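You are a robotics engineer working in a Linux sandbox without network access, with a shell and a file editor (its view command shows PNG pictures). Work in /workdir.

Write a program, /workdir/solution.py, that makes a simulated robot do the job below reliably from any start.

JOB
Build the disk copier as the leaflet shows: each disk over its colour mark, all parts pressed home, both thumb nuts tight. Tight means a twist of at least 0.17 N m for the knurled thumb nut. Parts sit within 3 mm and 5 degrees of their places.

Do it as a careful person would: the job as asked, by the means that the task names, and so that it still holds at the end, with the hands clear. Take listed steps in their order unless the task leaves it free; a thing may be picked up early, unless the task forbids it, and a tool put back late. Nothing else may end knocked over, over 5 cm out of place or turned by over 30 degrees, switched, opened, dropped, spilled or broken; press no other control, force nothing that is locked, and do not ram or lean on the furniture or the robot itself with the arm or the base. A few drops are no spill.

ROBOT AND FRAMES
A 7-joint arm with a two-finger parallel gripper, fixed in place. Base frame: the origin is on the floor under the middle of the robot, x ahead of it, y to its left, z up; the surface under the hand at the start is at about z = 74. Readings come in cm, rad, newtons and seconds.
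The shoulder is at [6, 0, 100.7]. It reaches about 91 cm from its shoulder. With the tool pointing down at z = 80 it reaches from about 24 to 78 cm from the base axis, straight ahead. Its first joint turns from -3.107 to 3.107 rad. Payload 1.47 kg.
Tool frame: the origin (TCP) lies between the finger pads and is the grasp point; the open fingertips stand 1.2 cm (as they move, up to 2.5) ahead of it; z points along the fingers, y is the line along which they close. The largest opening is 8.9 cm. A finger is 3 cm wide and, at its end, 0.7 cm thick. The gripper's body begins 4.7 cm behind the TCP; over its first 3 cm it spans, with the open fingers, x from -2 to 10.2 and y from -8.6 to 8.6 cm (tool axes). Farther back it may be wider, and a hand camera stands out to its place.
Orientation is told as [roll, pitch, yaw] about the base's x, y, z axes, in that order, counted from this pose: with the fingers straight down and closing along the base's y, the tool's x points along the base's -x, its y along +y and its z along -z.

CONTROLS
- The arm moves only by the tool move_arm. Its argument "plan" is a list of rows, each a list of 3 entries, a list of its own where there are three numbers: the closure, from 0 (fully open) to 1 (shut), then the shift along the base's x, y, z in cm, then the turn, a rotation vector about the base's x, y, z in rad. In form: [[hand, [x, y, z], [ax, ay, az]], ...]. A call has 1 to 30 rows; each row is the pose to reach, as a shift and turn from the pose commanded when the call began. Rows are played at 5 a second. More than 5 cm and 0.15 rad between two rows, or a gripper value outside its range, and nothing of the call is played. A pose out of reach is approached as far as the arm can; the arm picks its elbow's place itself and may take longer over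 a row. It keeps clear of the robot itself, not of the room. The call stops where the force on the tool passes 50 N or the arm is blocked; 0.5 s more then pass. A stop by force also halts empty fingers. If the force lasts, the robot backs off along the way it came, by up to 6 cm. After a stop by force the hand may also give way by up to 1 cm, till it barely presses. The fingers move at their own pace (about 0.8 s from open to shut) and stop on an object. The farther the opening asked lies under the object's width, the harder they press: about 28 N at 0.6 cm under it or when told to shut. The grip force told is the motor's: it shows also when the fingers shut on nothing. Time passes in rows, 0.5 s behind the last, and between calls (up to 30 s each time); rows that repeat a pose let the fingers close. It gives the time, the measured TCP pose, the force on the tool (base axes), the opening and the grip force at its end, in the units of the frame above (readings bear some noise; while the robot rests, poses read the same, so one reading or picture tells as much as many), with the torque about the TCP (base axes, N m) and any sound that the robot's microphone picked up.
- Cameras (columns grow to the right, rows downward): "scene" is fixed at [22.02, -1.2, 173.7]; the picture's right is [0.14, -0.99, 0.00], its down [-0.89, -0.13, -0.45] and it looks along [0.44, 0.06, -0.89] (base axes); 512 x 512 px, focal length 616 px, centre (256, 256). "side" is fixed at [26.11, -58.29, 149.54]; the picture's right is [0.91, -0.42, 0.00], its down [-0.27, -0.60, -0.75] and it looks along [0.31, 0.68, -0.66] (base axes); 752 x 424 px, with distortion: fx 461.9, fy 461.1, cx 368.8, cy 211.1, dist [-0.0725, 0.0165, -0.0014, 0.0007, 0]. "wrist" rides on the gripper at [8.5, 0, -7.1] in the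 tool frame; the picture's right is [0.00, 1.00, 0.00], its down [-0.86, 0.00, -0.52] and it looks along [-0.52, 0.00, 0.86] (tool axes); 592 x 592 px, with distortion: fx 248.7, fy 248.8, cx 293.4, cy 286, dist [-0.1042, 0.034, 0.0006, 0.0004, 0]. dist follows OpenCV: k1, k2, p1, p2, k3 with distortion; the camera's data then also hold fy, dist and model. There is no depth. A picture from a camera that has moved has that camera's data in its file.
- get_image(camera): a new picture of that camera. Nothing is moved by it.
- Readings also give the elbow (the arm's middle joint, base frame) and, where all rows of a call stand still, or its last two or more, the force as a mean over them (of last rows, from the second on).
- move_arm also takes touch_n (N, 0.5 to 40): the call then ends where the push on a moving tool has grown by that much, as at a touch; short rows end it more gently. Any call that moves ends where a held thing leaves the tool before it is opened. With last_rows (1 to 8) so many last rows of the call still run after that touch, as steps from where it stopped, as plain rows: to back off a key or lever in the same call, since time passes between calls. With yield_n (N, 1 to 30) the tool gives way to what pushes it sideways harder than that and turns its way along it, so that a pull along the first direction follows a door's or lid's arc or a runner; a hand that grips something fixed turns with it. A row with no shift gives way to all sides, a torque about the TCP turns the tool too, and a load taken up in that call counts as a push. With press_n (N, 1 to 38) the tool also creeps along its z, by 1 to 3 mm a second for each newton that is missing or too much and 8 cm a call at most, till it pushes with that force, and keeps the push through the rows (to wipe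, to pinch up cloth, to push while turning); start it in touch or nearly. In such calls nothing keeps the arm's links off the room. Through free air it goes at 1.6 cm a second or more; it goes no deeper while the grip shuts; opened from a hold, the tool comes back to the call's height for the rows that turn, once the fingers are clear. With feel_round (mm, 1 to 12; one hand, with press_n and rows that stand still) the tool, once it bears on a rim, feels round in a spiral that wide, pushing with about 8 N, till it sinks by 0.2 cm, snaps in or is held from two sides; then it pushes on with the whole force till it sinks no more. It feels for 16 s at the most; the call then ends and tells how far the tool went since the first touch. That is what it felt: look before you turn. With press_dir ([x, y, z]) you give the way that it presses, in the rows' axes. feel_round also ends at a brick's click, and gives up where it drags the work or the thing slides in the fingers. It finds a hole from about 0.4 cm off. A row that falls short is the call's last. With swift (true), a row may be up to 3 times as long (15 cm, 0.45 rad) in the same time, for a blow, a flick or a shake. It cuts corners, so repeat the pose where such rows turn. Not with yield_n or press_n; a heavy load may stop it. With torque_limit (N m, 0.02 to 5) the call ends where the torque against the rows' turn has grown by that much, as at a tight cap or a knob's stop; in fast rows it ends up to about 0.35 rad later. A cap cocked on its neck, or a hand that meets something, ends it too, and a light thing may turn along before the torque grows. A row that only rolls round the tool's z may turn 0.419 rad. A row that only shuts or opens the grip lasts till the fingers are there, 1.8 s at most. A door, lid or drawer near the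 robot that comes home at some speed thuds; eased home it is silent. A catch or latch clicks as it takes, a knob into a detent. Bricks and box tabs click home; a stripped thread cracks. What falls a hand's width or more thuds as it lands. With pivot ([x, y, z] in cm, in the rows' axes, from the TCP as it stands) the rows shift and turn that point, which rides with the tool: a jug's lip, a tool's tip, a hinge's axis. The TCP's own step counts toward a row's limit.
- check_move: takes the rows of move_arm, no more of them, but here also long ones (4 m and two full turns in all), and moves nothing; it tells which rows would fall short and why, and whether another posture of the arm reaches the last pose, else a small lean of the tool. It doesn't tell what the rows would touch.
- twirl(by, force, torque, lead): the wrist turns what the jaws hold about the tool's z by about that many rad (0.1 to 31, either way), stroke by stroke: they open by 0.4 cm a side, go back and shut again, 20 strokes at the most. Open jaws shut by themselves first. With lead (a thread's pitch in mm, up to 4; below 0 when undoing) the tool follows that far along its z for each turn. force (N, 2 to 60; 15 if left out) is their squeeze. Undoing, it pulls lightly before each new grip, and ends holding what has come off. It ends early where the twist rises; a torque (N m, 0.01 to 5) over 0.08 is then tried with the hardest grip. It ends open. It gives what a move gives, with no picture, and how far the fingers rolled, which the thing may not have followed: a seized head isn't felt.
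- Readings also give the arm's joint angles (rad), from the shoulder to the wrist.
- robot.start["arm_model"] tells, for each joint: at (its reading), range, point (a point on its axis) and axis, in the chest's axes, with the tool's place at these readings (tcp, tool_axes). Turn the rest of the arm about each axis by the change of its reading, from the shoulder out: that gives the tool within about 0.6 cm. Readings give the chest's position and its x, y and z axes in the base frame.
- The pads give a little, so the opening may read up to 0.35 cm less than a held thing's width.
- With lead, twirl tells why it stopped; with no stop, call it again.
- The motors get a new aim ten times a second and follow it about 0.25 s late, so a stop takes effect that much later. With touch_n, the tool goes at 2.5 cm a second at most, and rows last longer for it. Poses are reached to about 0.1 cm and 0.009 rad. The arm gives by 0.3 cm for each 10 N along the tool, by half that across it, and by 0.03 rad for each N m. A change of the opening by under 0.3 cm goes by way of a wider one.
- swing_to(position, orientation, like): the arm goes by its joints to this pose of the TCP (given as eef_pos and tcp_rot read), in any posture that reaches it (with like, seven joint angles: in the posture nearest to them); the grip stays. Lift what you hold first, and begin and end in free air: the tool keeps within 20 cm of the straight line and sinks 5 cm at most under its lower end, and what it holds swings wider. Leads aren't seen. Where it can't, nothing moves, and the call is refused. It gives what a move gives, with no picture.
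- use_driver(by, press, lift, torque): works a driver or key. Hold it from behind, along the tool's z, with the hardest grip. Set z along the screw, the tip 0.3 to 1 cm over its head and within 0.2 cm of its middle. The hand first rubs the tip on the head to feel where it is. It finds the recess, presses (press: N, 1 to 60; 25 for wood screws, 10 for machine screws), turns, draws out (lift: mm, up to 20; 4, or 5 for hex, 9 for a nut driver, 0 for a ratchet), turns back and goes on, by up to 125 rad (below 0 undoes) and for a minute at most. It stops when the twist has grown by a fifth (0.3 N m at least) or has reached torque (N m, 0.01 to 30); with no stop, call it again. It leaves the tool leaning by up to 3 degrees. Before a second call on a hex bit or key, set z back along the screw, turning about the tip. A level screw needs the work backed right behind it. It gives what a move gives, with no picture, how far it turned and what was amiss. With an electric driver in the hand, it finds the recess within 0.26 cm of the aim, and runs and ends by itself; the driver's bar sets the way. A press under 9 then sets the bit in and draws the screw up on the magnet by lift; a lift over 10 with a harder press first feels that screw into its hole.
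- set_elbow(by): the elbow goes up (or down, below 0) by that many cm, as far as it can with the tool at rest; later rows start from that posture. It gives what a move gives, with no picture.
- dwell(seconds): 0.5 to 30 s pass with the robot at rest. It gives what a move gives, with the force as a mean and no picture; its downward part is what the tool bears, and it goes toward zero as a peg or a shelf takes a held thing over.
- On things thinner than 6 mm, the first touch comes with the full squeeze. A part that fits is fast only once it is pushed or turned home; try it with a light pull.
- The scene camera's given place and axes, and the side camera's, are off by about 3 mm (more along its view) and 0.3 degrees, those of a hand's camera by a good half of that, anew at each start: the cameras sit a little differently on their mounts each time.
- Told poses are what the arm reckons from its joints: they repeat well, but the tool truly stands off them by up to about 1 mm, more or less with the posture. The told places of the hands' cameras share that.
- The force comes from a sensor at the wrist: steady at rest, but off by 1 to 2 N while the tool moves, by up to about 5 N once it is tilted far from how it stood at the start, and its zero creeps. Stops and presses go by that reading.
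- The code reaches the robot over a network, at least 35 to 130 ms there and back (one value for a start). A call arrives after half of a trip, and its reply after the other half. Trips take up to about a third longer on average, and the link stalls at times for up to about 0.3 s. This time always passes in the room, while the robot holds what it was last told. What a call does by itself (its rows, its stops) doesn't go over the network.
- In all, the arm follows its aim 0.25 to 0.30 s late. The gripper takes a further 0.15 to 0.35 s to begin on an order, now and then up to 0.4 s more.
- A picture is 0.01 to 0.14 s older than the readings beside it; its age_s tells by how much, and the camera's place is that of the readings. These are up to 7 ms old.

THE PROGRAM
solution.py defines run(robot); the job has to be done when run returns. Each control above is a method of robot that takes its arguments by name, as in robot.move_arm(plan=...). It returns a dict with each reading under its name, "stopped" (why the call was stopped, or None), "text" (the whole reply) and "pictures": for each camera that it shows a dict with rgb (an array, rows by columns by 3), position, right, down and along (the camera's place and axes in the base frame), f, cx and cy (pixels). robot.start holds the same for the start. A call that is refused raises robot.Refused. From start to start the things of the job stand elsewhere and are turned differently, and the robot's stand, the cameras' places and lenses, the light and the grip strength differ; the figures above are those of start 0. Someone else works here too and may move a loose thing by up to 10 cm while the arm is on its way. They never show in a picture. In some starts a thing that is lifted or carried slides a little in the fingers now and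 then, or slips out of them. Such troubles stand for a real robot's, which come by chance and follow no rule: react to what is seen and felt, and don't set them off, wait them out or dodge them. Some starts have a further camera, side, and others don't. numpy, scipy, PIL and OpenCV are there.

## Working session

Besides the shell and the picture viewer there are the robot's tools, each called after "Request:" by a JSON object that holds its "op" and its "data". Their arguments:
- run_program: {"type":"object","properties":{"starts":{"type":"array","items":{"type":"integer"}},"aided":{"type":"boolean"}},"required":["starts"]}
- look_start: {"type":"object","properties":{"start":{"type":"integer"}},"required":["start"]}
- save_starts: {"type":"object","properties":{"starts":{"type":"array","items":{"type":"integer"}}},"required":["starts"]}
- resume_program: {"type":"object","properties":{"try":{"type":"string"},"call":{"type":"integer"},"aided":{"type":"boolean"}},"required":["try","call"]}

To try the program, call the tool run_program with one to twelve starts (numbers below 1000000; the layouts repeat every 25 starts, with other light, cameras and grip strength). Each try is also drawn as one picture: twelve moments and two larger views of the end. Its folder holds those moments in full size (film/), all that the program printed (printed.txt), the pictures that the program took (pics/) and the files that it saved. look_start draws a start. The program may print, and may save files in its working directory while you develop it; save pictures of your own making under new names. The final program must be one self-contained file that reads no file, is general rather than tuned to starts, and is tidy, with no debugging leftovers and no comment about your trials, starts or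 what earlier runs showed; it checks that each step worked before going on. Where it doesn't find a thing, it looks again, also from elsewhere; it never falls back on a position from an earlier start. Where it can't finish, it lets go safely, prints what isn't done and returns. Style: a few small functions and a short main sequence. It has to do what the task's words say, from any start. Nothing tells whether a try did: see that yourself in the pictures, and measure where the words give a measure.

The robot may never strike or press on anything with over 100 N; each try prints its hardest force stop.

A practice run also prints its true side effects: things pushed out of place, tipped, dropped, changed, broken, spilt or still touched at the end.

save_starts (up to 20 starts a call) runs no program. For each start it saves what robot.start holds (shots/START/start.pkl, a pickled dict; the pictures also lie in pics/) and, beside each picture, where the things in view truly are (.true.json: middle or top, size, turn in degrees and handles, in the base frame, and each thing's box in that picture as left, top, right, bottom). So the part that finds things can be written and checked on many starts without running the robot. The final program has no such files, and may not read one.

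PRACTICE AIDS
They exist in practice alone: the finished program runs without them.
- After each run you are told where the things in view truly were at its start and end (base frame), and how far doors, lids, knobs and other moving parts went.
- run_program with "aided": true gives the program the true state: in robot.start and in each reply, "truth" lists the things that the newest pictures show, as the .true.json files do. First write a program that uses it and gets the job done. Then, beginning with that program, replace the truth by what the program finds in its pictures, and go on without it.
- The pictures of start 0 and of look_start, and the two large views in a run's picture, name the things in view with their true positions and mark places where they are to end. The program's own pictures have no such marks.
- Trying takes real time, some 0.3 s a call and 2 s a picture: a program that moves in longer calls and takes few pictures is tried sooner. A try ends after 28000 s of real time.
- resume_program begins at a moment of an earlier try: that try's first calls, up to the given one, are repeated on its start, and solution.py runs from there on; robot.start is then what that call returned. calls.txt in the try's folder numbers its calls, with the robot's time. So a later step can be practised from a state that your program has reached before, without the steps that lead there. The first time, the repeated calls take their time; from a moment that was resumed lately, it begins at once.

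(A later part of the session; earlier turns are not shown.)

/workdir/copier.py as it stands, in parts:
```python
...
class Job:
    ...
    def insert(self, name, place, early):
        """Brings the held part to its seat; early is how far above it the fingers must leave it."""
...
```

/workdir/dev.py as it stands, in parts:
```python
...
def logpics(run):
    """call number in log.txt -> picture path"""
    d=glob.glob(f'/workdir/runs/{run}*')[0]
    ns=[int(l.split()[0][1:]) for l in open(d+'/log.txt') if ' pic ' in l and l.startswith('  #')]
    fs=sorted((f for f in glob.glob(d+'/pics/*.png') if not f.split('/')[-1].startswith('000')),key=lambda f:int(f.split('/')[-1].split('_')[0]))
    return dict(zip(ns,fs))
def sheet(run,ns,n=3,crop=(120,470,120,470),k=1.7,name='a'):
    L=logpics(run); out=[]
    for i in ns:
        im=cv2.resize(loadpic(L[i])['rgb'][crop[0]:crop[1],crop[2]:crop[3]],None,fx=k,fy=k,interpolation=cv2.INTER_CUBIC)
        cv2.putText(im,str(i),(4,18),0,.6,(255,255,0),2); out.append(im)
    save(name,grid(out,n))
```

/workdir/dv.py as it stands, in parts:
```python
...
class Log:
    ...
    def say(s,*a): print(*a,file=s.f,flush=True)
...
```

Request:
{"op": "run_program", "data": {"starts": [7,4,0], "aided": true}}

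```text
start 7: the program ran to its end; ended at 220 s after 99 calls; force stops 1, the hardest at 50 N; side effects: dc memory1 is still touched; picture: runs/010_start7/film.png
truly, at the start (base frame, cm): disk copier base middle [56.8, -6.0, 81.9], turned -90.0 degrees; ribbed guide wall middle [62.5, 17.6, 78.8], turned -90.0 degrees; ribbed guide wall middle [57.0, 17.6, 78.8], turned -90.0 degrees; square case fan middle [65.3, -42.1, 77.0], turned -4.0 degrees; white dust filter middle [51.3, 17.6, 78.3], turned 0.0 degrees; top bar middle [68.6, -5.9, 75.5], turned -85.0 degrees; copier memory module middle [69.3, -29.4, 76.3], turned -90.0 degrees; copier memory module middle [69.3, -33.4, 76.3], turned -90.0 degrees; gold heat sink middle [64.7, -5.8, 75.0], turned -92.0 degrees; black power module middle [48.4, -8.7, 74.9], turned -26.0 degrees; purple boot stick middle [52.8, -23.9, 77.2], turned -90.0 degrees; red disk caddy middle [71.3, 16.4, 80.1], turned -90.0 degrees; orange disk caddy middle [71.3, 23.6, 80.1], turned -90.0 degrees; yellow disk caddy middle [71.3, 11.6, 80.1], turned -90.0 degrees; green disk caddy middle [71.3, 18.8, 80.1], turned -90.0 degrees; blue disk caddy middle [71.3, 14.0, 80.1], turned -90.0 degrees
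truly, at the end (base frame, cm): disk copier base middle [56.7, -6.0, 81.9], turned -90.0 degrees; ribbed guide wall middle [62.5, 17.6, 78.8], turned -90.0 degrees; ribbed guide wall middle [57.0, 17.6, 78.8], turned -90.0 degrees; square case fan middle [65.3, -42.1, 77.0], turned -4.0 degrees; white dust filter middle [51.3, 17.6, 78.3], turned 0.0 degrees; top bar middle [68.6, -5.9, 75.5], turned -85.0 degrees; copier memory module middle [69.3, -29.4, 76.3], turned -90.0 degrees; copier memory module middle [56.9, -13.7, 80.8], turned -93.0 degrees; gold heat sink middle [59.4, -15.8, 77.7], turned 179.0 degrees; black power module middle [53.8, -15.8, 77.6], turned -89.0 degrees; purple boot stick middle [52.8, -23.9, 77.2], turned -90.0 degrees; red disk caddy middle [71.3, 16.4, 80.1], turned -90.0 degrees; orange disk caddy middle [71.3, 23.6, 80.1], turned -90.0 degrees; yellow disk caddy middle [71.3, 11.6, 80.1], turned -90.0 degrees; green disk caddy middle [71.3, 18.8, 80.1], turned -90.0 degrees; blue disk caddy middle [71.3, 14.0, 80.1], turned -90.0 degrees

start 4: the program ran to its end; ended at 289 s after 157 calls; force stops 1, the hardest at 50 N; side effects: dc fan is still touched; picture: runs/010_start4/film.png
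truly, at the start (base frame, cm): disk copier base middle [58.4, -5.9, 81.9], turned -87.0 degrees; ribbed guide wall middle [63.2, 17.1, 78.8], turned -87.0 degrees; ribbed guide wall middle [57.7, 16.8, 78.8], turned -87.0 degrees; square case fan middle [45.7, -26.1, 77.0], turned -37.0 degrees; white dust filter middle [52.0, 16.4, 78.3], turned 3.0 degrees; top bar middle [69.8, -6.0, 75.5], turned -90.0 degrees; copier memory module middle [69.3, -30.0, 76.3], turned -90.0 degrees; copier memory module middle [69.3, -34.0, 76.3], turned -90.0 degrees; gold heat sink middle [48.0, -9.2, 75.0], turned -178.0 degrees; black power module middle [52.6, -39.8, 74.9], turned 82.0 degrees; purple boot stick middle [52.8, -24.6, 77.2], turned -90.0 degrees; red disk caddy middle [72.0, 16.4, 80.1], turned -87.0 degrees; orange disk caddy middle [71.6, 23.6, 80.1], turned -87.0 degrees; yellow disk caddy middle [72.3, 11.6, 80.1], turned -87.0 degrees; green disk caddy middle [71.9, 18.8, 80.1], turned -87.0 degrees; blue disk caddy middle [72.2, 14.0, 80.1], turned -87.0 degrees
truly, at the end (base frame, cm): disk copier base middle [58.4, -5.9, 81.9], turned -87.0 degrees; ribbed guide wall middle [63.2, 17.1, 78.8], turned -87.0 degrees; ribbed guide wall middle [57.7, 16.8, 78.8], turned -87.0 degrees; square case fan middle [58.1, 1.5, 82.4], turned -87.0 degrees; white dust filter middle [52.0, 16.4, 78.3], turned 3.0 degrees; top bar middle [69.8, -6.0, 75.5], turned -90.0 degrees; copier memory module middle [59.2, -11.0, 77.4], turned -84.0 degrees; copier memory module middle [58.8, -13.4, 78.2], turned -87.0 degrees; gold heat sink middle [61.7, -15.6, 77.7], turned 93.0 degrees; black power module middle [56.2, -15.9, 77.6], turned -87.0 degrees; purple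 boot stick middle [52.8, -24.6, 77.2], turned -90.0 degrees; red disk caddy middle [72.0, 16.4, 80.1], turned -87.0 degrees; orange disk caddy middle [71.6, 23.6, 80.1], turned -87.0 degrees; yellow disk caddy middle [72.3, 11.6, 80.1], turned -87.0 degrees; green disk caddy middle [71.9, 18.8, 80.1], turned -87.0 degrees; blue disk caddy middle [72.2, 14.0, 80.1], turned -87.0 degrees

start 0: the program ran to its end; ended at 314 s after 165 calls; force stops 0; side effects: dc fan is still touched; picture: runs/010_start0/film.png
truly, at the start (base frame, cm): disk copier base middle [63.9, 3.5, 81.9], turned -91.0 degrees; ribbed guide wall middle [61.1, 26.7, 78.8], turned -88.0 degrees; ribbed guide wall middle [55.6, 26.6, 78.8], turned -88.0 degrees; square case fan middle [51.7, 6.5, 77.0], turned 169.0 degrees; white dust filter middle [49.9, 26.4, 78.3], turned 2.0 degrees; top bar middle [74.8, 4.0, 75.5], turned -90.0 degrees; copier memory module middle [74.4, -19.0, 76.3], turned -89.0 degrees; copier memory module middle [74.4, -23.0, 76.3], turned -89.0 degrees; gold heat sink middle [79.2, 6.5, 75.2], turned -58.0 degrees; black power module middle [74.0, -28.9, 74.9], turned 73.0 degrees; purple boot stick middle [57.8, -13.9, 77.2], turned -89.0 degrees; red disk caddy middle [69.9, 25.8, 80.1], turned -88.0 degrees; orange disk caddy middle [69.8, 32.9, 80.1], turned -88.0 degrees; yellow disk caddy middle [70.1, 21.0, 80.1], turned -88.0 degrees; green disk caddy middle [69.9, 28.2, 80.1], turned -88.0 degrees; blue disk caddy middle [70.0, 23.4, 80.1], turned -88.0 degrees
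truly, at the end (base frame, cm): disk copier base middle [63.9, 3.5, 81.9], turned -91.0 degrees; ribbed guide wall middle [61.1, 26.7, 78.8], turned -88.0 degrees; ribbed guide wall middle [55.6, 26.6, 78.8], turned -88.0 degrees; square case fan middle [64.0, 11.0, 82.4], turned 89.0 degrees; white dust filter middle [49.9, 26.4, 78.3], turned 2.0 degrees; top bar middle [74.8, 4.0, 75.5], turned -90.0 degrees; copier memory module middle [63.8, -2.1, 78.2], turned -90.0 degrees; copier memory module middle [63.8, -4.0, 78.2], turned -90.0 degrees; gold heat sink middle [49.1, -4.2, 75.2], turned -180.0 degrees; black power module middle [61.0, -6.3, 77.6], turned 89.0 degrees; purple boot stick middle [57.8, -13.9, 77.2], turned -89.0 degrees; red disk caddy middle [69.9, 25.8, 80.1], turned -88.0 degrees; orange disk caddy middle [69.8, 32.9, 80.1], turned -88.0 degrees; yellow disk caddy middle [70.1, 21.0, 80.1], turned -88.0 degrees; green disk caddy middle [69.9, 28.2, 80.1], turned -88.0 degrees; blue disk caddy middle [70.0, 23.4, 80.1], turned -88.0 degrees
```

```bash
cd /workdir; cat > lg.sh <<'E'
#!/bin/sh
# condensed log: lg.sh run_start [from-pattern]
grep -v -e "pic wrist" -e "swing_to" -e "truth has" runs/$1*/log.txt | awk '!/move_arm \{.n.:/ || /stopped|heard/' | sed -e "s/move_arm //; s/'//g; s/press_dir: \[0, 0, -1\], //; s/; the commanded pose is now the measured one//; s/stopped in row/row/; s/the tool went since the first touch/went/; s/, /,/g; s/ t [0-9.]* / /" | cut -c1-250
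E
chmod +x lg.sh; grep -h "=====" runs/010*/log.txt; grep -h "truth has" runs/010_start0/log.txt;  ./lg.sh 010_start7 | sed -n '/outer memory cost/,$p'
```

```text
===== power module cost 5.242468220563125 w 2.2 early 0 19:18:28
===== heat sink cost inf w 0 early 0 19:19:08
===== heat sink cost inf w 0 early 0 19:19:51
===== heat sink cost inf w 0 early 0 19:20:31
===== outer memory cost 5.303616153203325 w 6.8 early 0 19:21:10
===== inner memory cost 4.144270041761017 w 6.8 early 0 19:22:05
===== fan cost 1.2770246443865059 w 6.0 early 0 19:22:45
===== power module cost 4.206379983037882 w 2.2 early 0 19:18:28
===== heat sink cost 3.521324375708085 w 2.4 early 0 19:19:26
===== outer memory cost 4.806987554792951 w 6.8 early 0 19:20:02
===== inner memory cost 3.619542343220172 w 6.8 early 0 19:20:49
===== fan cost 1.2956315593470578 w 6.0 early 0 19:22:02
===== power module cost 3.5622291496383593 w 2.2 early 0 19:18:28
===== heat sink cost 4.992374986527873 w 2.4 early 0 19:19:29
===== outer memory cost 4.807740948423413 w 6.8 early 0 19:20:05
truth has disk copier base [63.9, 3.5, 81.9]
truth has ribbed guide wall [61.1, 26.7, 78.8]
truth has square case fan [51.7, 6.5, 77.0]
truth has white dust filter [49.9, 26.4, 78.3]
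truth has top bar [74.8, 4.0, 75.5]
truth has copier memory module [74.4, -19.0, 76.3]
truth has gold heat sink [79.2, 6.5, 75.2]
truth has black power module [74.0, -28.9, 74.9]
truth has purple boot stick [57.8, -13.9, 77.2]
truth has red disk caddy [69.9, 25.8, 80.1]
truth has orange disk caddy [69.8, 32.9, 80.1]
truth has yellow disk caddy [70.1, 21.0, 80.1]
truth has green disk caddy [69.9, 28.2, 80.1]
truth has blue disk caddy [70.0, 23.4, 80.1]
===== outer memory cost 4.807740948423413 w 6.8 early 0 19:20:05
tool [-1.08,0.0,3.59,180.0,7.5,180.0]
refit tray [-0.07,0.05,-0.0,0.01,0.01,-0.26] 0.77 264 T   n o n e
refit outer memory [-0.03,0.01,-0.0,-0.0,-0.02,-0.0] 0.57 201 T [-0.03,-0.06,0.0] yaw 0.3 tilt 1
refit tray [0.01,-0.02,-0.0,0.0,0.02,-0.09] 0.72 456 T   n o n e
refit outer memory [-0.04,0.03,-0.0,0.01,-0.04,-0.0] 0.63 401 T [-0.03,-0.08,0.0] yaw 0.4 tilt 1
  #68 {touch_n: 6,n: 5,d: [0.0,0.02,-2.99]} [69.31,-32.26,78.39] F [0.0,0.3,0.0] M [-0.03,0.0,0.0] o 7.55 0.0 stops so far: 1,the hardest at 50 N
refit base [0.05,0.04,-0.0,0.0,0.0,0.01] 0.83 409 T [-0.09,0.01,-0.05] yaw 0.5 tilt 0
inhand [0.43,0.04,-0.17,-0.01,-9.82,0.05] 0.72 271 TAKEN T [-0.01,-0.07,-0.22] yaw -0.4 tilt 1
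refit base [0.03,-0.01,-0.0,0.0,0.0,0.0] 0.82 352 T [-0.08,0.04,-0.05] yaw 0.5 tilt 0
inhand [-0.04,0.0,0.07,0.0,-0.37,0.02] 0.74 271  T [-0.05,0.08,-0.0] yaw 0.4 tilt 9
  #75 {touch_n: 4,n: 3,d: [-0.01,-0.03,-0.5]} [56.73,-12.7,81.94] F [-0.4,0.4,1.1] M [-0.13,-0.05,-0.01] o 6.78 28.1 stops so far: 1,the hardest at 50 N
  #76 {touch_n: 4,n: 9,d: [0.0,0.0,-1.3]} [56.72,-12.73,81.92] F [-0.3,0.3,0.5] M [-0.05,-0.07,0.01] o 6.78 28.1 stops so far: 1,the hardest at 50 N row 3: touch the 
  #77 {press_n: 12,feel_round: 3.0,n: 3,d: [0.0,0.0,0.0]} [56.94,-12.78,81.88] F [-5.8,-1.8,9.4] M [-0.36,-0.45,-0.3] o 6.78 27.7 went: [0.14,0.01,0.01] stops so far: 1,the hardest at 50 N
  #78 {touch_n: 8,n: 6,d: [0.0,0.0,-1.21]} [56.98,-12.89,81.79] F [-0.2,0.6,1.3] M [-0.15,-0.04,-0.01] o 6.78 27.6 stops so far: 1,the hardest at 50 N row 3: touch the 
lowered [0.27,0.35,1.14,1.3,-1.43,-2.35]
refit base [-0.02,0.01,0.0,0.0,0.0,-0.02] 0.81 468 T [-0.09,0.02,-0.05] yaw 0.5 tilt 0
inhand [-0.02,0.01,0.01,-0.0,-0.16,-0.02] 0.75 271  T [-0.02,0.1,-0.0] yaw 0.4 tilt 9
refit base [0.02,-0.0,-0.0,-0.0,0.0,0.04] 0.82 354 T [-0.09,0.04,-0.05] yaw 0.5 tilt 0
inhand [-0.02,0.02,0.02,0.0,-0.0,0.01] 0.74 271  T [0.02,0.12,-0.06] yaw 0.4 tilt 9
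  #85 {touch_n: 4,n: 3,d: [0.0,-0.02,-0.5]} [56.73,-12.71,81.91] F [-0.2,-0.1,1.1] M [-0.06,-0.04,-0.01] o 6.78 27.6 stops so far: 1,the hardest at 50 N
  #86 {touch_n: 4,n: 9,d: [0.0,0.0,-1.3]} [56.75,-12.72,81.9] F [-0.4,1.0,1.1] M [-0.15,-0.06,-0.01] o 6.78 27.8 stops so far: 1,the hardest at 50 N row 3: touch the 
  #87 {press_n: 12,feel_round: 3.0,n: 3,d: [0.0,0.0,0.0]} [56.96,-12.77,81.84] F [-5.0,2.3,8.3] M [-0.68,-0.41,-0.27] o 6.78 28.2 went: [0.12,0.01,-0.01] stops so far: 1,the hardest at 50 N
  #88 {touch_n: 8,n: 5,d: [0.0,0.0,-1.18]} [57.13,-12.88,81.78] F [-1.1,1.0,1.6] M [-0.2,-0.1,-0.05] o 6.78 27.9 stops so far: 1,the hardest at 50 N row 3: touch the 
lowered [0.28,0.51,1.13,1.36,-1.72,-1.29]
refit base [-0.07,-0.0,0.0,0.0,0.0,-0.03] 0.81 470 T [-0.09,-0.02,-0.05] yaw 0.5 tilt 0
inhand [-0.01,0.0,-0.02,0.0,-0.28,0.01] 0.75 272  T [-0.04,0.05,-0.08] yaw -0.5 tilt 9
refit base [0.05,0.01,-0.0,-0.0,0.0,0.01] 0.83 356 T [-0.09,0.03,-0.05] yaw 0.5 tilt 0
inhand [-0.06,0.02,0.05,-0.0,-0.46,0.01] 0.75 271  T [-0.02,0.15,-0.01] yaw -0.5 tilt 9
  #95 {touch_n: 4,n: 3,d: [0.01,-0.05,-0.5]} [56.73,-12.74,81.91] F [-0.3,0.2,1.0] M [-0.07,-0.05,-0.01] o 6.78 27.7 stops so far: 1,the hardest at 50 N
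  #96 {touch_n: 4,n: 9,d: [0.0,0.0,-1.3]} [56.74,-12.76,81.9] F [-0.7,0.4,0.8] M [-0.09,-0.08,-0.04] o 6.78 27.8 stops so far: 1,the hardest at 50 N row 3: touch the 
  #97 {press_n: 12,feel_round: 3.0,n: 3,d: [0.0,0.0,0.0]} [56.79,-12.84,81.84] F [-0.4,3.6,8.0] M [-0.74,-0.05,-0.03] o 6.78 27.6 went: [-0.04,-0.04,-0.02] stops so far: 1,the hardest at 50 N
  #98 {touch_n: 8,n: 5,d: [0.0,0.0,-1.18]} [56.89,-12.95,81.79] F [0.5,0.1,1.3] M [-0.09,0.04,0.01] o 6.78 28.1 stops so far: 1,the hardest at 50 N row 3: touch the 
lowered [0.36,0.21,1.14,0.79,-1.66,-2.34]
TROUBLE the outer memory does not go in
still held
```

```bash
cd /workdir && sed -i 's/; s\/, \/,\/g/; s\/stops so far: [0-9]*, the hardest at [0-9]* N\/\/; s\/T   n o n e\/\/; s\/, \/,\/g/; s/\/stopped|heard\//\/stopped|heard\//' lg.sh && sed -i 's/cut -c1-250/cut -c1-330/' lg.sh; ./lg.sh 010_start7 | sed -n '/=====/,/outer memory cost/p' | head -50; echo; echo START4; ./lg.sh 010_start4 | sed -n '/outer memory cost/,$p' | grep -v "^refit \(base\|tray\)"
```

```text
===== power module cost 3.5622291496383593 w 2.2 early 0 19:18:28
tool [0.0,-0.34,3.51,180.0,7.5,-90.0]
refit power module [-0.01,0.05,0.0,0.0,0.0,-0.37] 0.92 117 T [-0.01,-0.05,-0.0] yaw 0.4 tilt 0
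refit power module [0.02,0.02,0.0,-0.0,0.0,-0.06] 0.87 232 T [-0.03,-0.05,-0.0] yaw 0.4 tilt 0
  #21 {touch_n: 6,n: 4,d: [0.02,0.01,-1.86]} [48.25,-8.97,77.49] F [-0.2,0.1,0.1] M [-0.01,-0.02,0.0] o 3.04 0.0
refit base [0.03,0.05,-0.0,0.0,0.0,-0.07] 0.82 560 T [-0.07,-0.05,-0.05] yaw 0.0 tilt 0
inhand [-0.03,0.07,-0.23,0.66,-0.0,0.02] 0.75 96  T [-0.06,-0.0,-0.23] yaw -0.1 tilt 0
refit base [0.01,-0.0,0.0,-0.0,0.01,-0.04] 0.76 411 T [-0.07,-0.04,-0.05] yaw 0.0 tilt 0
inhand [-0.03,0.04,-0.22,0.46,-0.0,0.02] 0.78 96  T [-0.14,0.03,-0.21] yaw -0.1 tilt 0
  #28 {touch_n: 4,n: 3,d: [-0.01,-0.01,-0.5]} [53.68,-15.74,81.28] F [0.0,-0.3,-0.5] M [0.04,-0.01,0.02] o 2.21 27.8
  #29 {touch_n: 4,n: 9,d: [0.0,0.0,-1.3]} [53.68,-15.79,80.39] F [-0.4,-0.9,-1.2] M [0.07,0.01,0.0] o 2.21 28.4 heard: snap row 7: touch the 
  #30 {press_n: 12,feel_round: 3.0,n: 3,d: [0.0,0.0,0.0]} [53.48,-15.76,80.35] F [-0.1,-0.3,0.0] M [0.0,0.02,-0.01] o 2.21 27.9 went: [-0.22,0.03,-0.02] row 3: it sank and bears again,or is held from two sides
  #31 {touch_n: 8,n: 3,d: [0.0,0.0,-0.16]} [53.48,-15.76,80.35] F [-2.1,0.2,4.0] M [0.04,0.01,0.0] o 2.21 28.3
lowered [0.03,-0.14,0.16,1.09,-0.63,0.92]
  #32 {touch_n: 20,n: 11,d: [0.0,0.0,-1.2]} [53.48,-15.76,80.35] F [-0.8,-0.1,0.5] M [-0.01,-0.1,0.05] o 2.21 28.1 row 9: touch the 
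left at [0.03,-0.13,0.16,1.32,-0.57,1.04]
refit power module [-0.03,-0.01,-0.15,0.04,-0.05,0.07] 0.66 99 T [-0.25,-0.07,0.15] yaw 1.0 tilt 0
  #38 {n: 12,d: [0.07,-0.03,-11.6]} [54.08,-15.63,84.06] F [-1.5,0.2,1.8] M [-0.03,-0.14,0.0] o 0.0 5.5  row 12: the force on the tool passed its limit at 50 N (the readings are from after the stop)
TROUBLE the arm was stopped: row 12: the force on the tool passed its limit at 50 N (the readings are from after the stop)
[(disk copier base,[56.7,-6.0,81.9],0,-90.0),(black power module,[53.8,-15.8,77.6],0,-89.0)]
===== heat sink cost 4.992374986527873 w 2.4 early 0 19:19:29
tool [0.0,-1.14,3.57,-180.0,-7.5,90.0]
refit heat sink [-0.01,0.08,0.0,-0.0,0.0,-0.34] 0.83 180 T [-0.08,-0.01,-0.0] yaw 0.3 tilt 0
refit heat sink [0.0,-0.06,0.0,0.0,0.0,-0.09] 0.81 330 T [-0.01,-0.01,-0.0] yaw 0.4 tilt 0
  #48 {touch_n: 6,n: 5,d: [-0.06,0.0,-2.01]} [63.51,-5.77,77.6] F [0.2,0.2,-0.3] M [-0.03,0.02,-0.01] o 3.2 0.0 
refit base [-0.03,-0.12,-0.0,0.0,-0.01,-0.47] 0.71 351 T [-0.05,-0.07,-0.05] yaw 0.5 tilt 0
inhand [0.01,-0.17,-0.14,-0.76,0.0,-0.0] 0.67 193  T [-0.05,0.05,-0.06] yaw -0.1 tilt 1
refit base [0.03,-0.0,0.0,0.01,-0.01,-0.03] 0.73 185 T [-0.05,-0.04,-0.05] yaw 0.5 tilt 0
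inhand [0.03,-0.14,-0.1,-0.51,0.0,-0.0] 0.73 178  T [-0.04,0.01,0.01] yaw 0.3 tilt 1
  #56 {touch_n: 4,n: 3,d: [-0.01,-0.03,-0.5]} [59.47,-14.57,81.42] F [0.2,-0.1,-0.3] M [0.01,0.03,-0.01] o 2.4 28.6 
  #57 {touch_n: 4,n: 9,d: [0.0,0.0,-1.3]} [59.47,-14.65,80.32] F [-0.1,-0.3,-0.7] M [-0.04,-0.1,-0.03] o 2.4 28.3 heard: snap  row 8: touch the 
lowered [-0.03,0.06,0.0,-0.01,0.27,0.19]
  #58 {touch_n: 20,n: 11,d: [0.0,0.0,-1.2]} [59.47,-14.65,80.31] F [-0.8,0.0,0.2] M [-0.09,-0.04,-0.04] o 2.4 27.6  row 10: touch the
left at [-0.03,0.06,-0.01,0.05,0.27,0.19]
refit heat sink [0.01,-0.01,-0.03,-0.02,0.07,0.03] 0.83 177 T [-0.04,-0.03,0.03] yaw -0.5 tilt 0
===== outer memory cost 4.807740948423413 w 6.8 early 0 19:20:05

START4
===== outer memory cost 4.806987554792951 w 6.8 early 0 19:20:02
tool [-1.08,0.0,3.59,180.0,7.5,180.0]
refit outer memory [0.01,-0.01,0.0,0.0,0.0,-0.0] 0.68 201 T [0.01,0.06,-0.0] yaw -0.1 tilt 1
refit outer memory [-0.01,0.02,0.0,0.02,0.0,-0.0] 0.71 401 T [0.02,0.09,-0.0] yaw -0.0 tilt 1
  #70 {touch_n: 6,n: 5,d: [-0.01,-0.03,-2.99]} [69.27,-32.99,78.35] F [0.0,-0.1,-0.2] M [0.02,0.0,-0.01] o 7.63 0.1 
inhand [0.04,0.01,0.03,-0.0,-1.1,0.02] 0.7 272  T [-0.01,0.07,0.03] yaw -0.2 tilt 1
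inhand [0.05,0.02,0.05,-0.01,-1.06,0.04] 0.69 271  T [0.04,0.03,0.03] yaw -0.2 tilt 1
  #77 {touch_n: 4,n: 3,d: [0.0,-0.05,-0.5]} [58.68,-12.4,81.47] F [-0.2,-0.2,-0.2] M [0.03,-0.03,0.0] o 6.79 24.1 
  #78 {touch_n: 4,n: 9,d: [0.0,0.0,-1.3]} [58.76,-12.37,80.35] F [-1.0,0.8,2.9] M [0.04,-0.01,-0.04] o 6.79 24.6 heard: snap 
lowered [-0.02,0.01,0.06,0.02,-0.21,0.03]
  #79 {touch_n: 20,n: 11,d: [0.0,0.0,-1.2]} [58.75,-12.4,79.88] F [-7.9,2.0,15.8] M [-0.11,0.21,-0.09] o 6.79 24.0 
left at [0.02,-0.0,-0.41,0.02,-0.44,-0.14]
refit outer memory [-0.03,0.01,-0.01,0.13,0.19,-0.16] 0.74 240 T [-0.02,0.08,0.02] yaw 0.1 tilt 0
  #85 {touch_n: 4,n: 13,d: [0.0,0.0,-3.0]} [58.84,-13.51,82.14] F [-0.3,0.1,0.7] M [-0.01,0.01,0.0] o 0.0 18.1  row 11: touch the
  #86 {touch_n: 20,n: 19,d: [0.0,0.0,-2.5]} [58.84,-13.51,82.14] F [-1.1,0.2,1.3] M [0.01,0.0,-0.01] o 0.0 18.6  row 9: touch the 
refit outer memory [-0.01,0.0,-0.04,-0.06,-0.02,0.08] 0.76 239 T [-0.01,0.09,0.04] yaw -0.1 tilt 0
===== inner memory cost 3.619542343220172 w 6.8 early 0 19:20:49
tool [-0.5,0.0,3.46,180.0,0.0,180.0]
refit inner memory [-0.01,-0.0,-0.0,0.01,-0.01,0.0] 0.65 201 T [0.0,0.01,-0.0] yaw -0.0 tilt 0
refit inner memory [0.06,0.02,0.0,0.03,0.05,-0.01] 0.69 401 T [0.0,0.06,-0.01] yaw 0.0 tilt 0
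  #95 {touch_n: 6,n: 6,d: [-0.0,-0.05,-3.14]} [69.34,-29.69,78.25] F [-0.1,-0.1,-0.3] M [0.01,-0.01,0.0] o 7.56 0.0 
inhand [-0.01,0.04,-0.03,-0.0,0.38,-0.02] 0.69 269  T [0.05,0.09,-0.03] yaw 0.1 tilt 0
inhand [0.26,0.02,0.16,0.0,-7.52,-0.07] 0.78 268 TAKEN T [0.01,0.12,0.0] yaw 0.1 tilt 0
  #102 {touch_n: 4,n: 3,d: [-0.03,-0.21,-0.59]} [58.71,-11.35,81.41] F [-0.7,0.6,-0.4] M [-0.04,-0.08,-0.03] o 6.79 23.4  row 3: touch the 
  #103 {touch_n: 4,n: 9,d: [0.0,0.0,-1.3]} [58.74,-11.32,81.08] F [-0.3,-0.1,0.5] M [-0.02,-0.06,0.0] o 6.79 23.7  row 4: touch the 
  #104 {press_n: 12,feel_round: 3.0,n: 3,d: [0.0,0.0,0.0]} [58.83,-10.65,79.97] F [-1.1,0.1,1.0] M [-0.01,-0.05,-0.01] o 6.79 24.2 went: [0.04,0.72,-1.05]  row 3: it sank and bears again,or is held from two sides
lowered [-0.55,0.19,-0.11,0.01,-1.54,-0.48]
  #105 {touch_n: 20,n: 11,d: [0.0,0.0,-1.2]} [59.11,-10.8,79.77] F [-3.4,-0.8,15.7] M [0.0,0.13,-0.01] o 6.79 24.6 
left at [-0.37,0.48,-0.31,0.41,-1.83,-0.64]
refit inner memory [-0.01,0.03,-0.18,0.1,-0.0,-0.09] 0.46 237 T [0.37,0.58,-0.62] yaw 3.1 tilt 90
  #112 {touch_n: 4,n: 13,d: [0.0,0.0,-3.0]} [58.69,-11.59,81.63] F [-0.4,-0.1,-0.3] M [0.02,-0.07,0.0] o 0.0 18.5 
  #113 {touch_n: 20,n: 19,d: [0.0,0.0,-2.5]} [58.86,-11.63,79.93] F [-4.4,0.3,13.1] M [0.03,0.08,0.0] o 0.0 17.9 
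TROUBLE the inner memory stands -2.2 cm off its seat
[(disk copier base,[58.4,-5.9,81.9],0,-87.0),(copier memory module,[59.2,-11.0,77.4],90,-84.0),(copier memory module,[58.8,-13.4,78.2],0,-87.0)]
===== fan cost 1.2956315593470578 w 6.0 early 0 19:22:02
tool [0.25,0.0,4.44,180.0,0.0,0.0]
refit fan [0.01,0.01,-0.0,-0.0,-0.0,0.28] 0.61 271 T [-0.01,0.0,0.0] yaw -0.3 tilt 0
refit fan [0.01,0.01,-0.01,-0.0,-0.0,0.1] 0.63 542 T [-0.02,-0.0,0.01] yaw -0.4 tilt 0
  #125 {touch_n: 6,n: 8,d: [0.01,0.01,-5.17]} [45.88,-26.24,78.43] F [-0.3,-0.2,-0.3] M [0.03,-0.05,-0.01] o 6.75 0.1 
inhand [-0.1,0.03,-0.06,0.0,-0.48,-0.0] 0.64 246  T [-0.03,0.11,0.06] yaw -0.3 tilt 0
inhand [-0.12,0.03,-0.07,0.0,-0.47,-0.02] 0.6 246  T [0.05,0.06,-0.02] yaw -0.3 tilt 0
  #133 {touch_n: 4,n: 3,d: [0.0,0.06,-0.5]} [58.02,1.26,82.87] F [-0.4,-0.1,-0.7] M [0.03,-0.07,0.0] o 5.98 23.8 
  #134 {touch_n: 4,n: 9,d: [0.0,0.0,-1.3]} [58.07,1.2,81.82] F [-0.3,-0.5,-0.6] M [0.02,-0.03,-0.01] o 5.98 23.7  row 8: touch the 
  #135 {touch_n: 8,n: 5,d: [0.0,0.0,-0.85]} [58.06,1.2,81.69] F [-0.5,-0.6,-0.4] M [0.06,-0.01,-0.02] o 5.98 24.0  row 3: touch the 
lowered [0.07,-0.01,0.72,-0.09,-0.02,0.21]
  #136 {touch_n: 20,n: 11,d: [0.0,0.0,-1.2]} [58.06,1.21,81.69] F [-1.3,-0.5,0.5] M [0.07,-0.06,-0.01] o 5.98 23.5  row 9: touch the 
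inhand [-0.1,0.05,-0.04,0.0,-0.51,-0.01] 0.64 246  T [0.04,0.06,0.03] yaw -0.3 tilt 0
inhand [-0.09,0.04,-0.02,0.0,-0.59,-0.01] 0.61 246  T [0.04,0.02,0.04] yaw -0.3 tilt 0
  #143 {touch_n: 4,n: 3,d: [-0.0,0.03,-0.5]} [58.07,1.26,82.87] F [-0.2,-0.2,-0.6] M [0.03,-0.04,0.0] o 5.98 23.9 
  #144 {touch_n: 4,n: 9,d: [0.0,0.0,-1.3]} [58.08,1.24,81.86] F [-0.7,-0.8,-0.7] M [0.06,-0.04,-0.02] o 5.98 24.0  row 8: touch the 
  #145 {touch_n: 8,n: 5,d: [0.0,0.0,-0.89]} [58.06,1.2,81.68] F [-0.9,-0.6,0.2] M [0.05,0.01,-0.04] o 5.98 23.8  row 4: touch the 
lowered [0.06,-0.02,0.71,-0.09,-0.03,0.24]
  #146 {touch_n: 20,n: 11,d: [0.0,0.0,-1.2]} [58.06,1.21,81.68] F [-1.3,-0.6,0.6] M [0.06,-0.07,0.02] o 5.98 23.4  row 8: touch the 
inhand [-0.14,0.06,-0.07,0.0,-0.84,-0.03] 0.62 246  T [0.06,0.05,0.03] yaw -0.3 tilt 0
inhand [-0.11,0.04,-0.06,0.0,-0.73,-0.04] 0.61 246  T [0.04,0.04,0.01] yaw -0.3 tilt 0
  #153 {touch_n: 4,n: 3,d: [-0.02,-0.0,-0.5]} [58.09,1.24,82.85] F [-0.3,-0.4,-0.8] M [0.05,-0.05,0.0] o 5.98 23.7 
  #154 {touch_n: 4,n: 9,d: [0.0,0.0,-1.3]} [58.07,1.24,81.86] F [-0.8,-0.5,-0.7] M [0.03,-0.07,-0.01] o 5.98 23.5  row 8: touch the 
  #155 {touch_n: 8,n: 5,d: [0.0,0.0,-0.89]} [58.07,1.24,81.68] F [-0.9,-0.2,0.1] M [0.03,-0.04,0.0] o 5.98 23.9  row 4: touch the 
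lowered [0.02,-0.01,0.71,0.03,-0.03,0.22]
  #156 {touch_n: 20,n: 11,d: [0.0,0.0,-1.2]} [58.07,1.24,81.66] F [-0.9,-0.5,-0.3] M [0.06,-0.09,0.0] o 5.98 23.2  row 9: touch the 
TROUBLE the fan does not go in
still held
```

```bash
cd /workdir && ./lg.sh 010_start0 | sed -n '/heat sink cost/,$p' | grep -v "^refit \(base\|tray\)" | cut -c1-220 | head -70; python - <<'E'
from dev import *
L=logpics('010_start4'); print(list(L))
sheet('010_start4',[94,99,101,108,130,132],3,(150,450,150,450),2.0)
E
```

```text
===== heat sink cost inf w 0 early 0 19:19:08
refit heat sink [0.0,-0.25,-0.31,-0.37,-0.0,0.0] 0.54 243 T [0.37,-0.13,-0.0] yaw -72.0 tilt 90
refit heat sink [0.0,-0.0,-0.01,0.19,-0.0,0.0] 0.53 483 T [0.38,-0.14,0.0] yaw -47.0 tilt 90
  #40 {touch_n: 6,n: 5,d: [-0.01,0.01,-2.67]} [79.34,6.93,77.27] F [-0.2,0.1,0.3] M [-0.02,-0.03,-0.02] o 2.8 0.0
inhand [0.02,-0.03,-0.07,0.02,0.0,0.47] 0.46 240  T [-0.06,-0.24,0.02] yaw -178.2 tilt 90
  #46 {touch_n: 3,n: 11,d: [0.0,0.0,-2.2]} [46.57,13.01,77.29] F [0.0,-0.4,0.8] M [0.07,0.01,0.02] o 2.4 27.7 row 8: touch the 
refit heat sink [0.0,-0.05,0.19,0.12,0.0,-0.0] 0.5 240 T [0.25,-0.26,0.0] yaw 93.0 tilt 90
===== heat sink cost inf w 0 early 0 19:19:51
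refit heat sink [-0.0,0.02,-0.02,1.41,0.0,0.0] 0.49 241 T [0.23,-0.26,0.0] yaw 121.9 tilt 90
refit heat sink [-0.0,0.05,0.0,0.62,0.0,-0.0] 0.42 482 T [0.23,-0.22,-0.0] yaw 133.3 tilt 90
  #56 {touch_n: 6,n: 5,d: [-0.01,-0.04,-2.85]} [46.3,13.63,77.19] F [0.0,0.0,0.1] M [-0.01,-0.01,0.0] o 2.76 0.0
inhand [-0.29,0.19,0.07,-0.01,0.0,1.2] 0.29 240  T [0.14,0.12,-0.03] yaw -89.9 tilt 90
  #63 {touch_n: 3,n: 11,d: [0.0,0.0,-2.2]} [61.42,-21.74,79.0] F [-0.1,0.1,0.7] M [-0.01,0.0,0.0] o 2.4 27.7 row 9: touch the 
refit heat sink [-0.0,0.03,0.17,1.48,-0.0,-0.0] 0.38 240 T [0.03,0.25,-0.0] yaw 84.2 tilt 90
===== heat sink cost inf w 0 early 0 19:20:31
refit heat sink [0.0,0.49,0.05,1.28,0.0,-0.0] 0.63 278 T [-0.34,-0.05,-0.0] yaw 122.7 tilt 90
refit heat sink [0.0,-0.01,-0.0,0.41,0.0,0.0] 0.53 460 T [-0.33,-0.04,-0.0] yaw 142.5 tilt 90
  #73 {touch_n: 6,n: 5,d: [-0.02,-0.02,-2.56]} [63.09,-22.84,79.03] F [-0.1,0.3,0.2] M [-0.07,-0.01,-0.01] o 3.24 0.1
inhand [-0.19,0.01,0.16,0.02,1.51,-0.01] 0.49 118  T [-0.05,-0.09,-0.27] yaw -41.1 tilt 89
  #79 {touch_n: 3,n: 11,d: [0.0,0.0,-2.2]} [49.16,-6.29,77.18] F [-0.7,1.6,0.3] M [-0.03,-0.1,-0.2] o 2.0 27.9 row 7: touch the 
refit heat sink [0.07,0.27,0.0,-0.0,-0.0,0.12] 0.49 172 T [0.24,-0.06,0.2] yaw 89.9 tilt 90
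===== outer memory cost 5.303616153203325 w 6.8 early 0 19:21:10
tool [-1.08,0.0,3.59,180.0,7.5,180.0]
refit outer memory [0.02,0.02,0.0,-0.0,0.01,0.0] 0.75 201 T [-0.04,0.0,-0.0] yaw -0.1 tilt 1
refit outer memory [0.0,0.0,0.0,-0.02,0.02,0.0] 0.76 401 T [-0.03,0.03,-0.0] yaw -0.1 tilt 1
  #89 {touch_n: 6,n: 5,d: [0.0,-0.03,-2.99]} [74.36,-21.93,78.34] F [0.1,-0.1,0.4] M [0.03,0.03,0.02] o 7.56 0.1
inhand [0.01,-0.0,0.03,-0.01,-0.86,0.05] 0.69 280  T [0.03,0.04,0.03] yaw 0.2 tilt 1
inhand [-0.03,-0.02,0.05,-0.0,-0.75,0.01] 0.68 272  T [0.02,0.02,-0.0] yaw 0.2 tilt 1
  #96 {touch_n: 4,n: 3,d: [0.02,-0.03,-0.5]} [63.78,-2.87,81.59] F [0.0,-0.3,0.3] M [0.05,0.01,0.02] o 6.8 28.1
  #97 {touch_n: 4,n: 9,d: [0.0,0.0,-1.3]} [63.86,-2.84,80.44] F [-0.8,-0.2,3.3] M [0.01,0.04,0.01] o 6.8 27.7
  #98 {touch_n: 8,n: 3,d: [0.0,0.0,-0.1]} [63.8,-2.89,80.33] F [-1.5,-0.2,4.3] M [0.1,0.06,0.01] o 6.8 27.8 heard: snap
lowered [-0.01,0.0,-0.01,0.01,0.13,0.29]
  #99 {touch_n: 20,n: 11,d: [0.0,0.0,-1.2]} [63.85,-2.88,80.05] F [-10.7,0.2,20.5] M [-0.19,0.3,-0.03] o 6.8 27.8
left at [0.01,0.04,-0.28,-0.1,-0.38,-0.13]
refit outer memory [-0.02,-0.0,-0.0,-0.15,0.11,0.22] 0.84 240 T [0.0,-0.02,0.0] yaw 0.3 tilt 0
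  #105 {touch_n: 4,n: 13,d: [0.0,0.0,-3.0]} [63.79,-4.02,82.14] F [0.0,0.1,1.0] M [-0.02,0.0,0.01] o 0.0 21.7 row 11: touch the
  #106 {touch_n: 20,n: 19,d: [0.0,0.0,-2.5]} [63.8,-4.02,82.14] F [-0.9,0.1,2.0] M [-0.01,0.01,0.01] o 0.0 22.3 row 9: touch the 
refit outer memory [-0.01,0.01,0.05,0.04,0.05,-0.08] 0.79 238 T [-0.0,-0.01,-0.04] yaw 0.5 tilt 0
===== inner memory cost 4.144270041761017 w 6.8 early 0 19:22:05
tool [-0.5,0.0,3.46,180.0,0.0,180.0]
refit inner memory [0.05,0.01,0.0,0.01,0.04,-0.0] 0.79 229 T [0.05,-0.04,0.0] yaw -0.2 tilt 1
refit inner memory [0.05,0.01,0.0,0.03,0.06,-0.0] 0.8 401 T [0.03,0.02,-0.0] yaw -0.1 tilt 1
  #115 {touch_n: 6,n: 6,d: [0.02,-0.06,-3.14]} [74.37,-18.63,78.24] F [-0.1,-0.2,0.2] M [0.01,-0.01,0.01] o 7.64 0.0
inhand [0.23,-0.0,0.15,0.0,-6.68,-0.01] 0.73 278  T [-0.04,0.06,-0.0] yaw 0.3 tilt 1
inhand [0.2,0.01,0.17,-0.0,-6.85,0.01] 0.76 268  T [-0.03,-0.0,0.05] yaw 0.3 tilt 1
  #122 {touch_n: 4,n: 3,d: [0.02,-0.01,-0.5]} [63.77,-1.59,81.34] F [0.0,-0.2,0.3] M [0.02,0.01,0.01] o 6.8 28.0
  #123 {touch_n: 4,n: 9,d: [0.0,0.0,-1.3]} [63.85,-1.63,80.16] F [1.3,0.3,-1.3] M [-0.12,-0.03,-0.01] o 6.8 27.1 heard: snap row 9: touch the 
lowered [0.05,0.02,0.01,-0.1,-0.29,0.12]
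  #124 {touch_n: 20,n: 11,d: [0.0,0.0,-1.2]} [63.85,-1.64,80.16] F [-1.0,0.2,1.3] M [-0.05,0.03,0.0] o 6.8 27.6 row 10: touch the
left at [0.05,0.02,0.0,-0.1,-0.12,0.12]
refit inner memory [-0.02,-0.02,-0.01,-0.08,0.22,0.15] 0.87 239 T [-0.0,-0.02,0.01] yaw 0.4 tilt 0
===== fan cost 1.2770246443865059 w 6.0 early 0 19:22:45
tool [0.25,0.0,4.44,180.0,0.0,180.0]
refit fan [0.02,-0.07,-0.0,0.0,0.0,-0.13] 0.69 271 T [0.0,-0.07,0.0] yaw 0.1 tilt 0
refit fan [0.01,0.01,-0.01,0.0,-0.0,-0.15] 0.65 542 T [0.02,-0.07,0.01] yaw 0.3 tilt 0
  #134 {touch_n: 6,n: 8,d: [-0.02,-0.0,-5.16]} [51.41,6.64,78.44] F [-0.1,-0.2,0.3] M [0.03,-0.01,0.0] o 6.76 0.0
inhand [0.06,0.02,-0.08,-0.0,0.56,-0.0] 0.65 246  T [0.04,0.0,-0.02] yaw -0.6 tilt 0
inhand [0.04,0.03,-0.03,-0.0,0.66,-0.01] 0.61 246  T [-0.05,-0.1,-0.01] yaw -0.6 tilt 0
  #141 {touch_n: 4,n: 3,d: [-0.0,-0.02,-0.5]} [63.94,11.25,82.84] F [0.1,-0.2,0.1] M [0.04,0.02,0.0] o 6.0 28.3
  #142 {touch_n: 4,n: 9,d: [0.0,0.0,-1.3]} [64.0,11.23,81.88] F [0.0,-0.3,-0.1] M [0.0,0.01,0.01] o 6.0 27.8 row 8: touch the 
  #143 {touch_n: 8,n: 5,d: [0.0,0.0,-0.89]} [64.0,11.24,81.7] F [-0.6,-0.4,0.7] M [0.01,-0.01,0.0] o 6.0 28.0 row 4: touch the 
lowered [0.03,-0.05,0.71,-0.13,-0.15,0.19]
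  #144 {touch_n: 20,n: 11,d: [0.0,0.0,-1.2]} [64.0,11.24,81.7] F [-1.1,-0.4,1.3] M [0.07,0.08,-0.03] o 6.0 27.7 row 9: touch the 
inhand [0.03,0.01,-0.07,0.0,0.55,0.03] 0.67 271  T [-0.04,-0.1,0.02] yaw -0.7 tilt 0
inhand [0.03,0.02,-0.06,-0.0,0.66,-0.01] 0.59 246  T [-0.04,-0.05,0.04] yaw -0.6 tilt 0
  #151 {touch_n: 4,n: 3,d: [-0.01,-0.0,-0.5]} [63.95,11.21,82.94] F [0.0,-0.1,0.0] M [0.01,0.0,0.02] o 6.0 27.4
  #152 {touch_n: 4,n: 9,d: [0.0,0.0,-1.3]} [63.98,11.19,81.68] F [-0.1,-0.5,0.8] M [0.09,-0.01,0.02] o 6.0 27.4 row 9: touch the 
  #153 {touch_n: 8,n: 4,d: [0.0,0.0,-0.69]} [64.01,11.21,81.69] F [-0.3,-0.3,0.7] M [0.04,-0.01,0.02] o 6.0 27.6 row 3: touch the 
lowered [0.01,-0.05,0.7,-0.02,-0.15,0.17]
  #154 {touch_n: 20,n: 11,d: [0.0,0.0,-1.2]} [64.02,11.21,81.68] F [-1.3,-0.4,2.1] M [0.06,0.06,-0.02] o 6.0 27.9 row 9: touch the 
[5, 8, 11, 14, 18, 20, 27, 29, 37, 43, 47, 49, 54, 56, 63, 67, 69, 74, 76, 82, 88, 92, 94, 99, 101, 108, 117, 121, 124, 130, 132, 140, 142, 150, 152]
```

View /workdir/v/a.png

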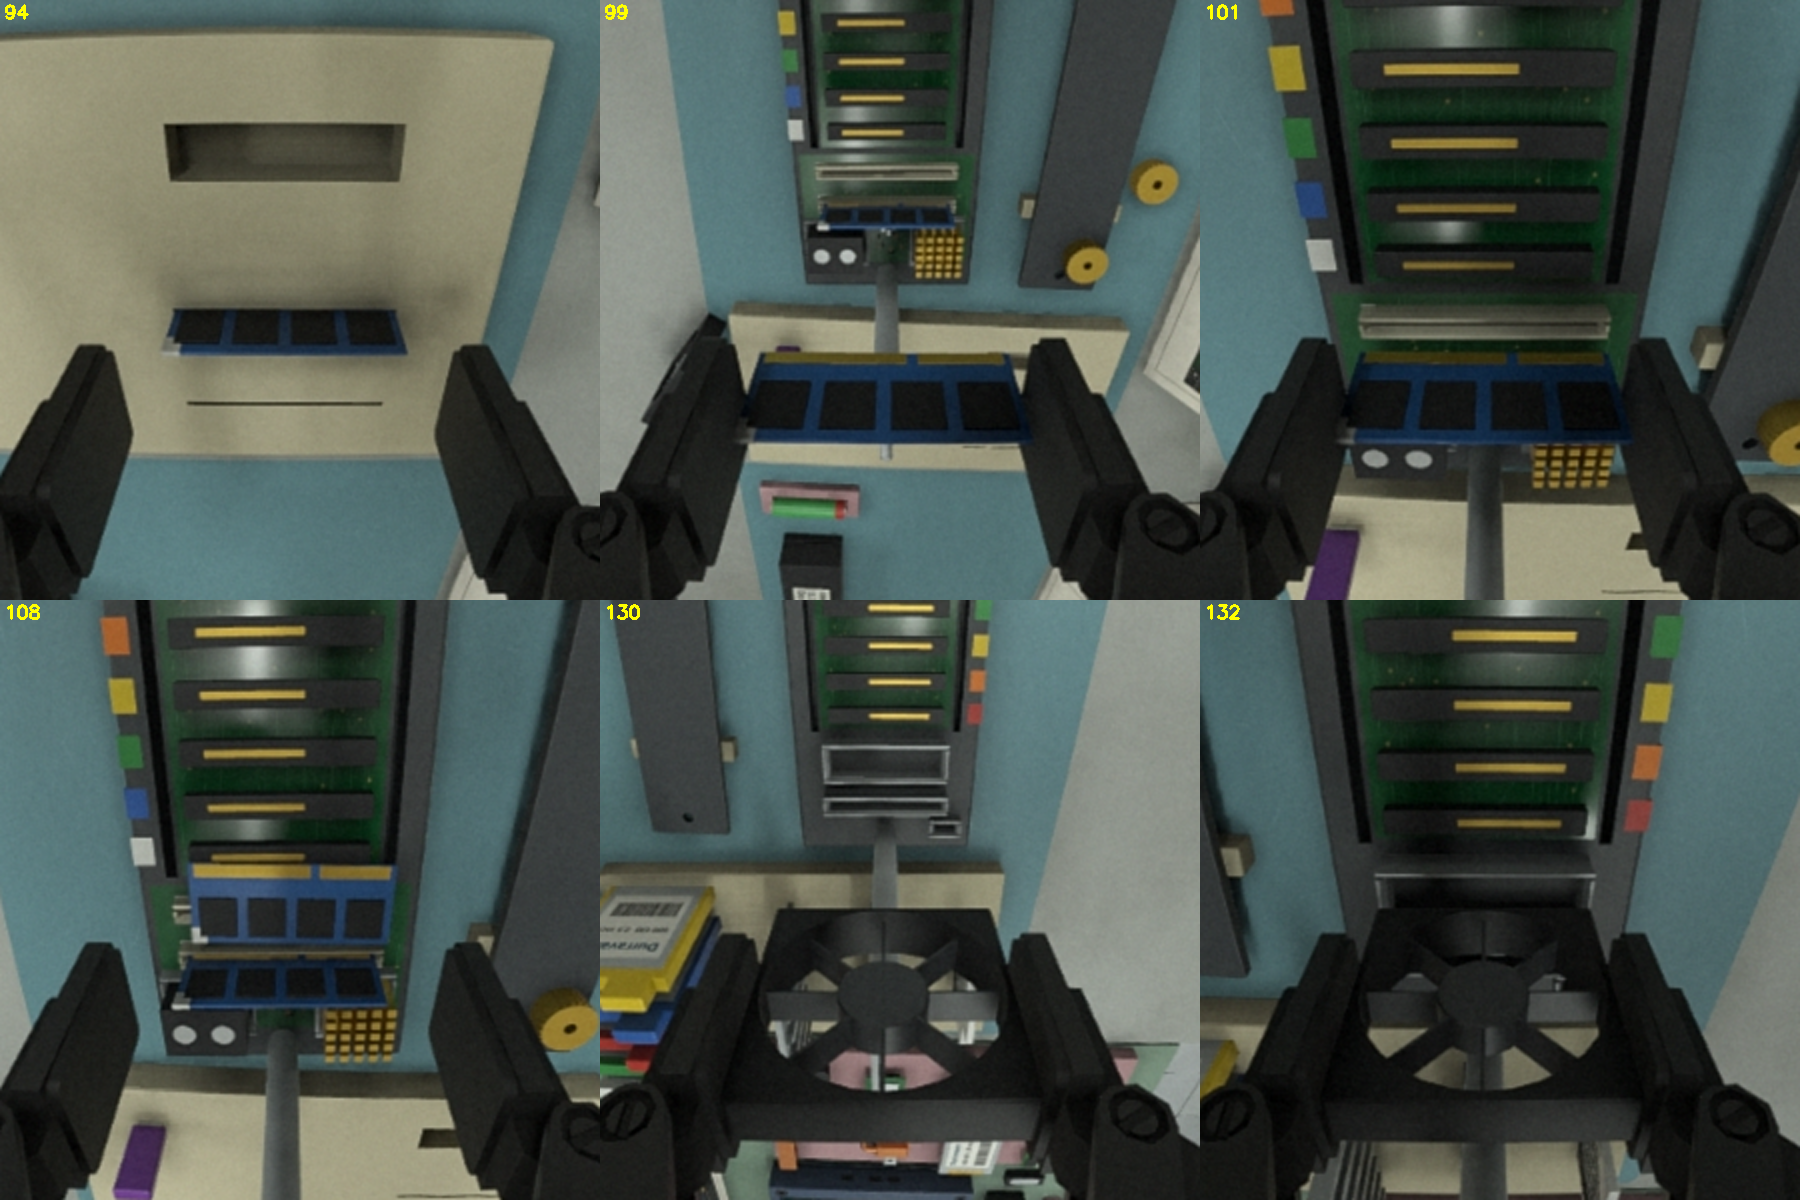

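```bash
cd /workdir && sed -n 130,140p runs/010_start4/calls.txt | cut -c1-150; cp solution.py dev_exec.py; cat > solution.py <<'E'
import sys; sys.path.insert(0,'/workdir')
from dv import Log
import numpy as np
def run(robot):
    R=Log(robot); say=R.say; say(list(robot.start))
    def mv(c,d,n,**k): return R.move_arm(plan=[[c,[d[0]*(i+1)/n,d[1]*(i+1)/n,d[2]*(i+1)/n],[0,0,0]] for i in range(n)]+[[c,list(d),[0,0,0]]]*2,**k)
    def tr(): R.get_image(camera='wrist'); say([t for t in R.truth if 'fan' in t['name']])
    mv(1,(0,0,.5),5,touch_n=4); mv(1,(0,0,-1),8,touch_n=5)
    mv(1,(0,0,-2.5),16,touch_n=35); tr()
    mv(1,(0,0,.5),5,touch_n=4); mv(1,(0,0,-1),8,touch_n=5)
    R.move_arm(plan=[[1,[0,0,0],[0,0,0]]]*3,press_n=30,feel_round=2); tr()
    mv(.25,(0,0,0),1); mv(.25,(0,0,8),4); tr()
    mv(1,(0,0,0),1); mv(1,(0,0,-5),20,touch_n=5); mv(1,(0,0,-3),20,touch_n=38); mv(1,(0,0,4),4); tr()
E
```

```text
130 249.5 s get_image
131 251.9 s move_arm
132 252.0 s get_image
133 253.5 s move_arm
134 255.8 s move_arm
135 257.0 s move_arm
136 259.4 s move_arm
137 260.7 s move_arm
138 262.6 s move_arm
139 263.6 s swing_to
140 263.7 s get_image
```

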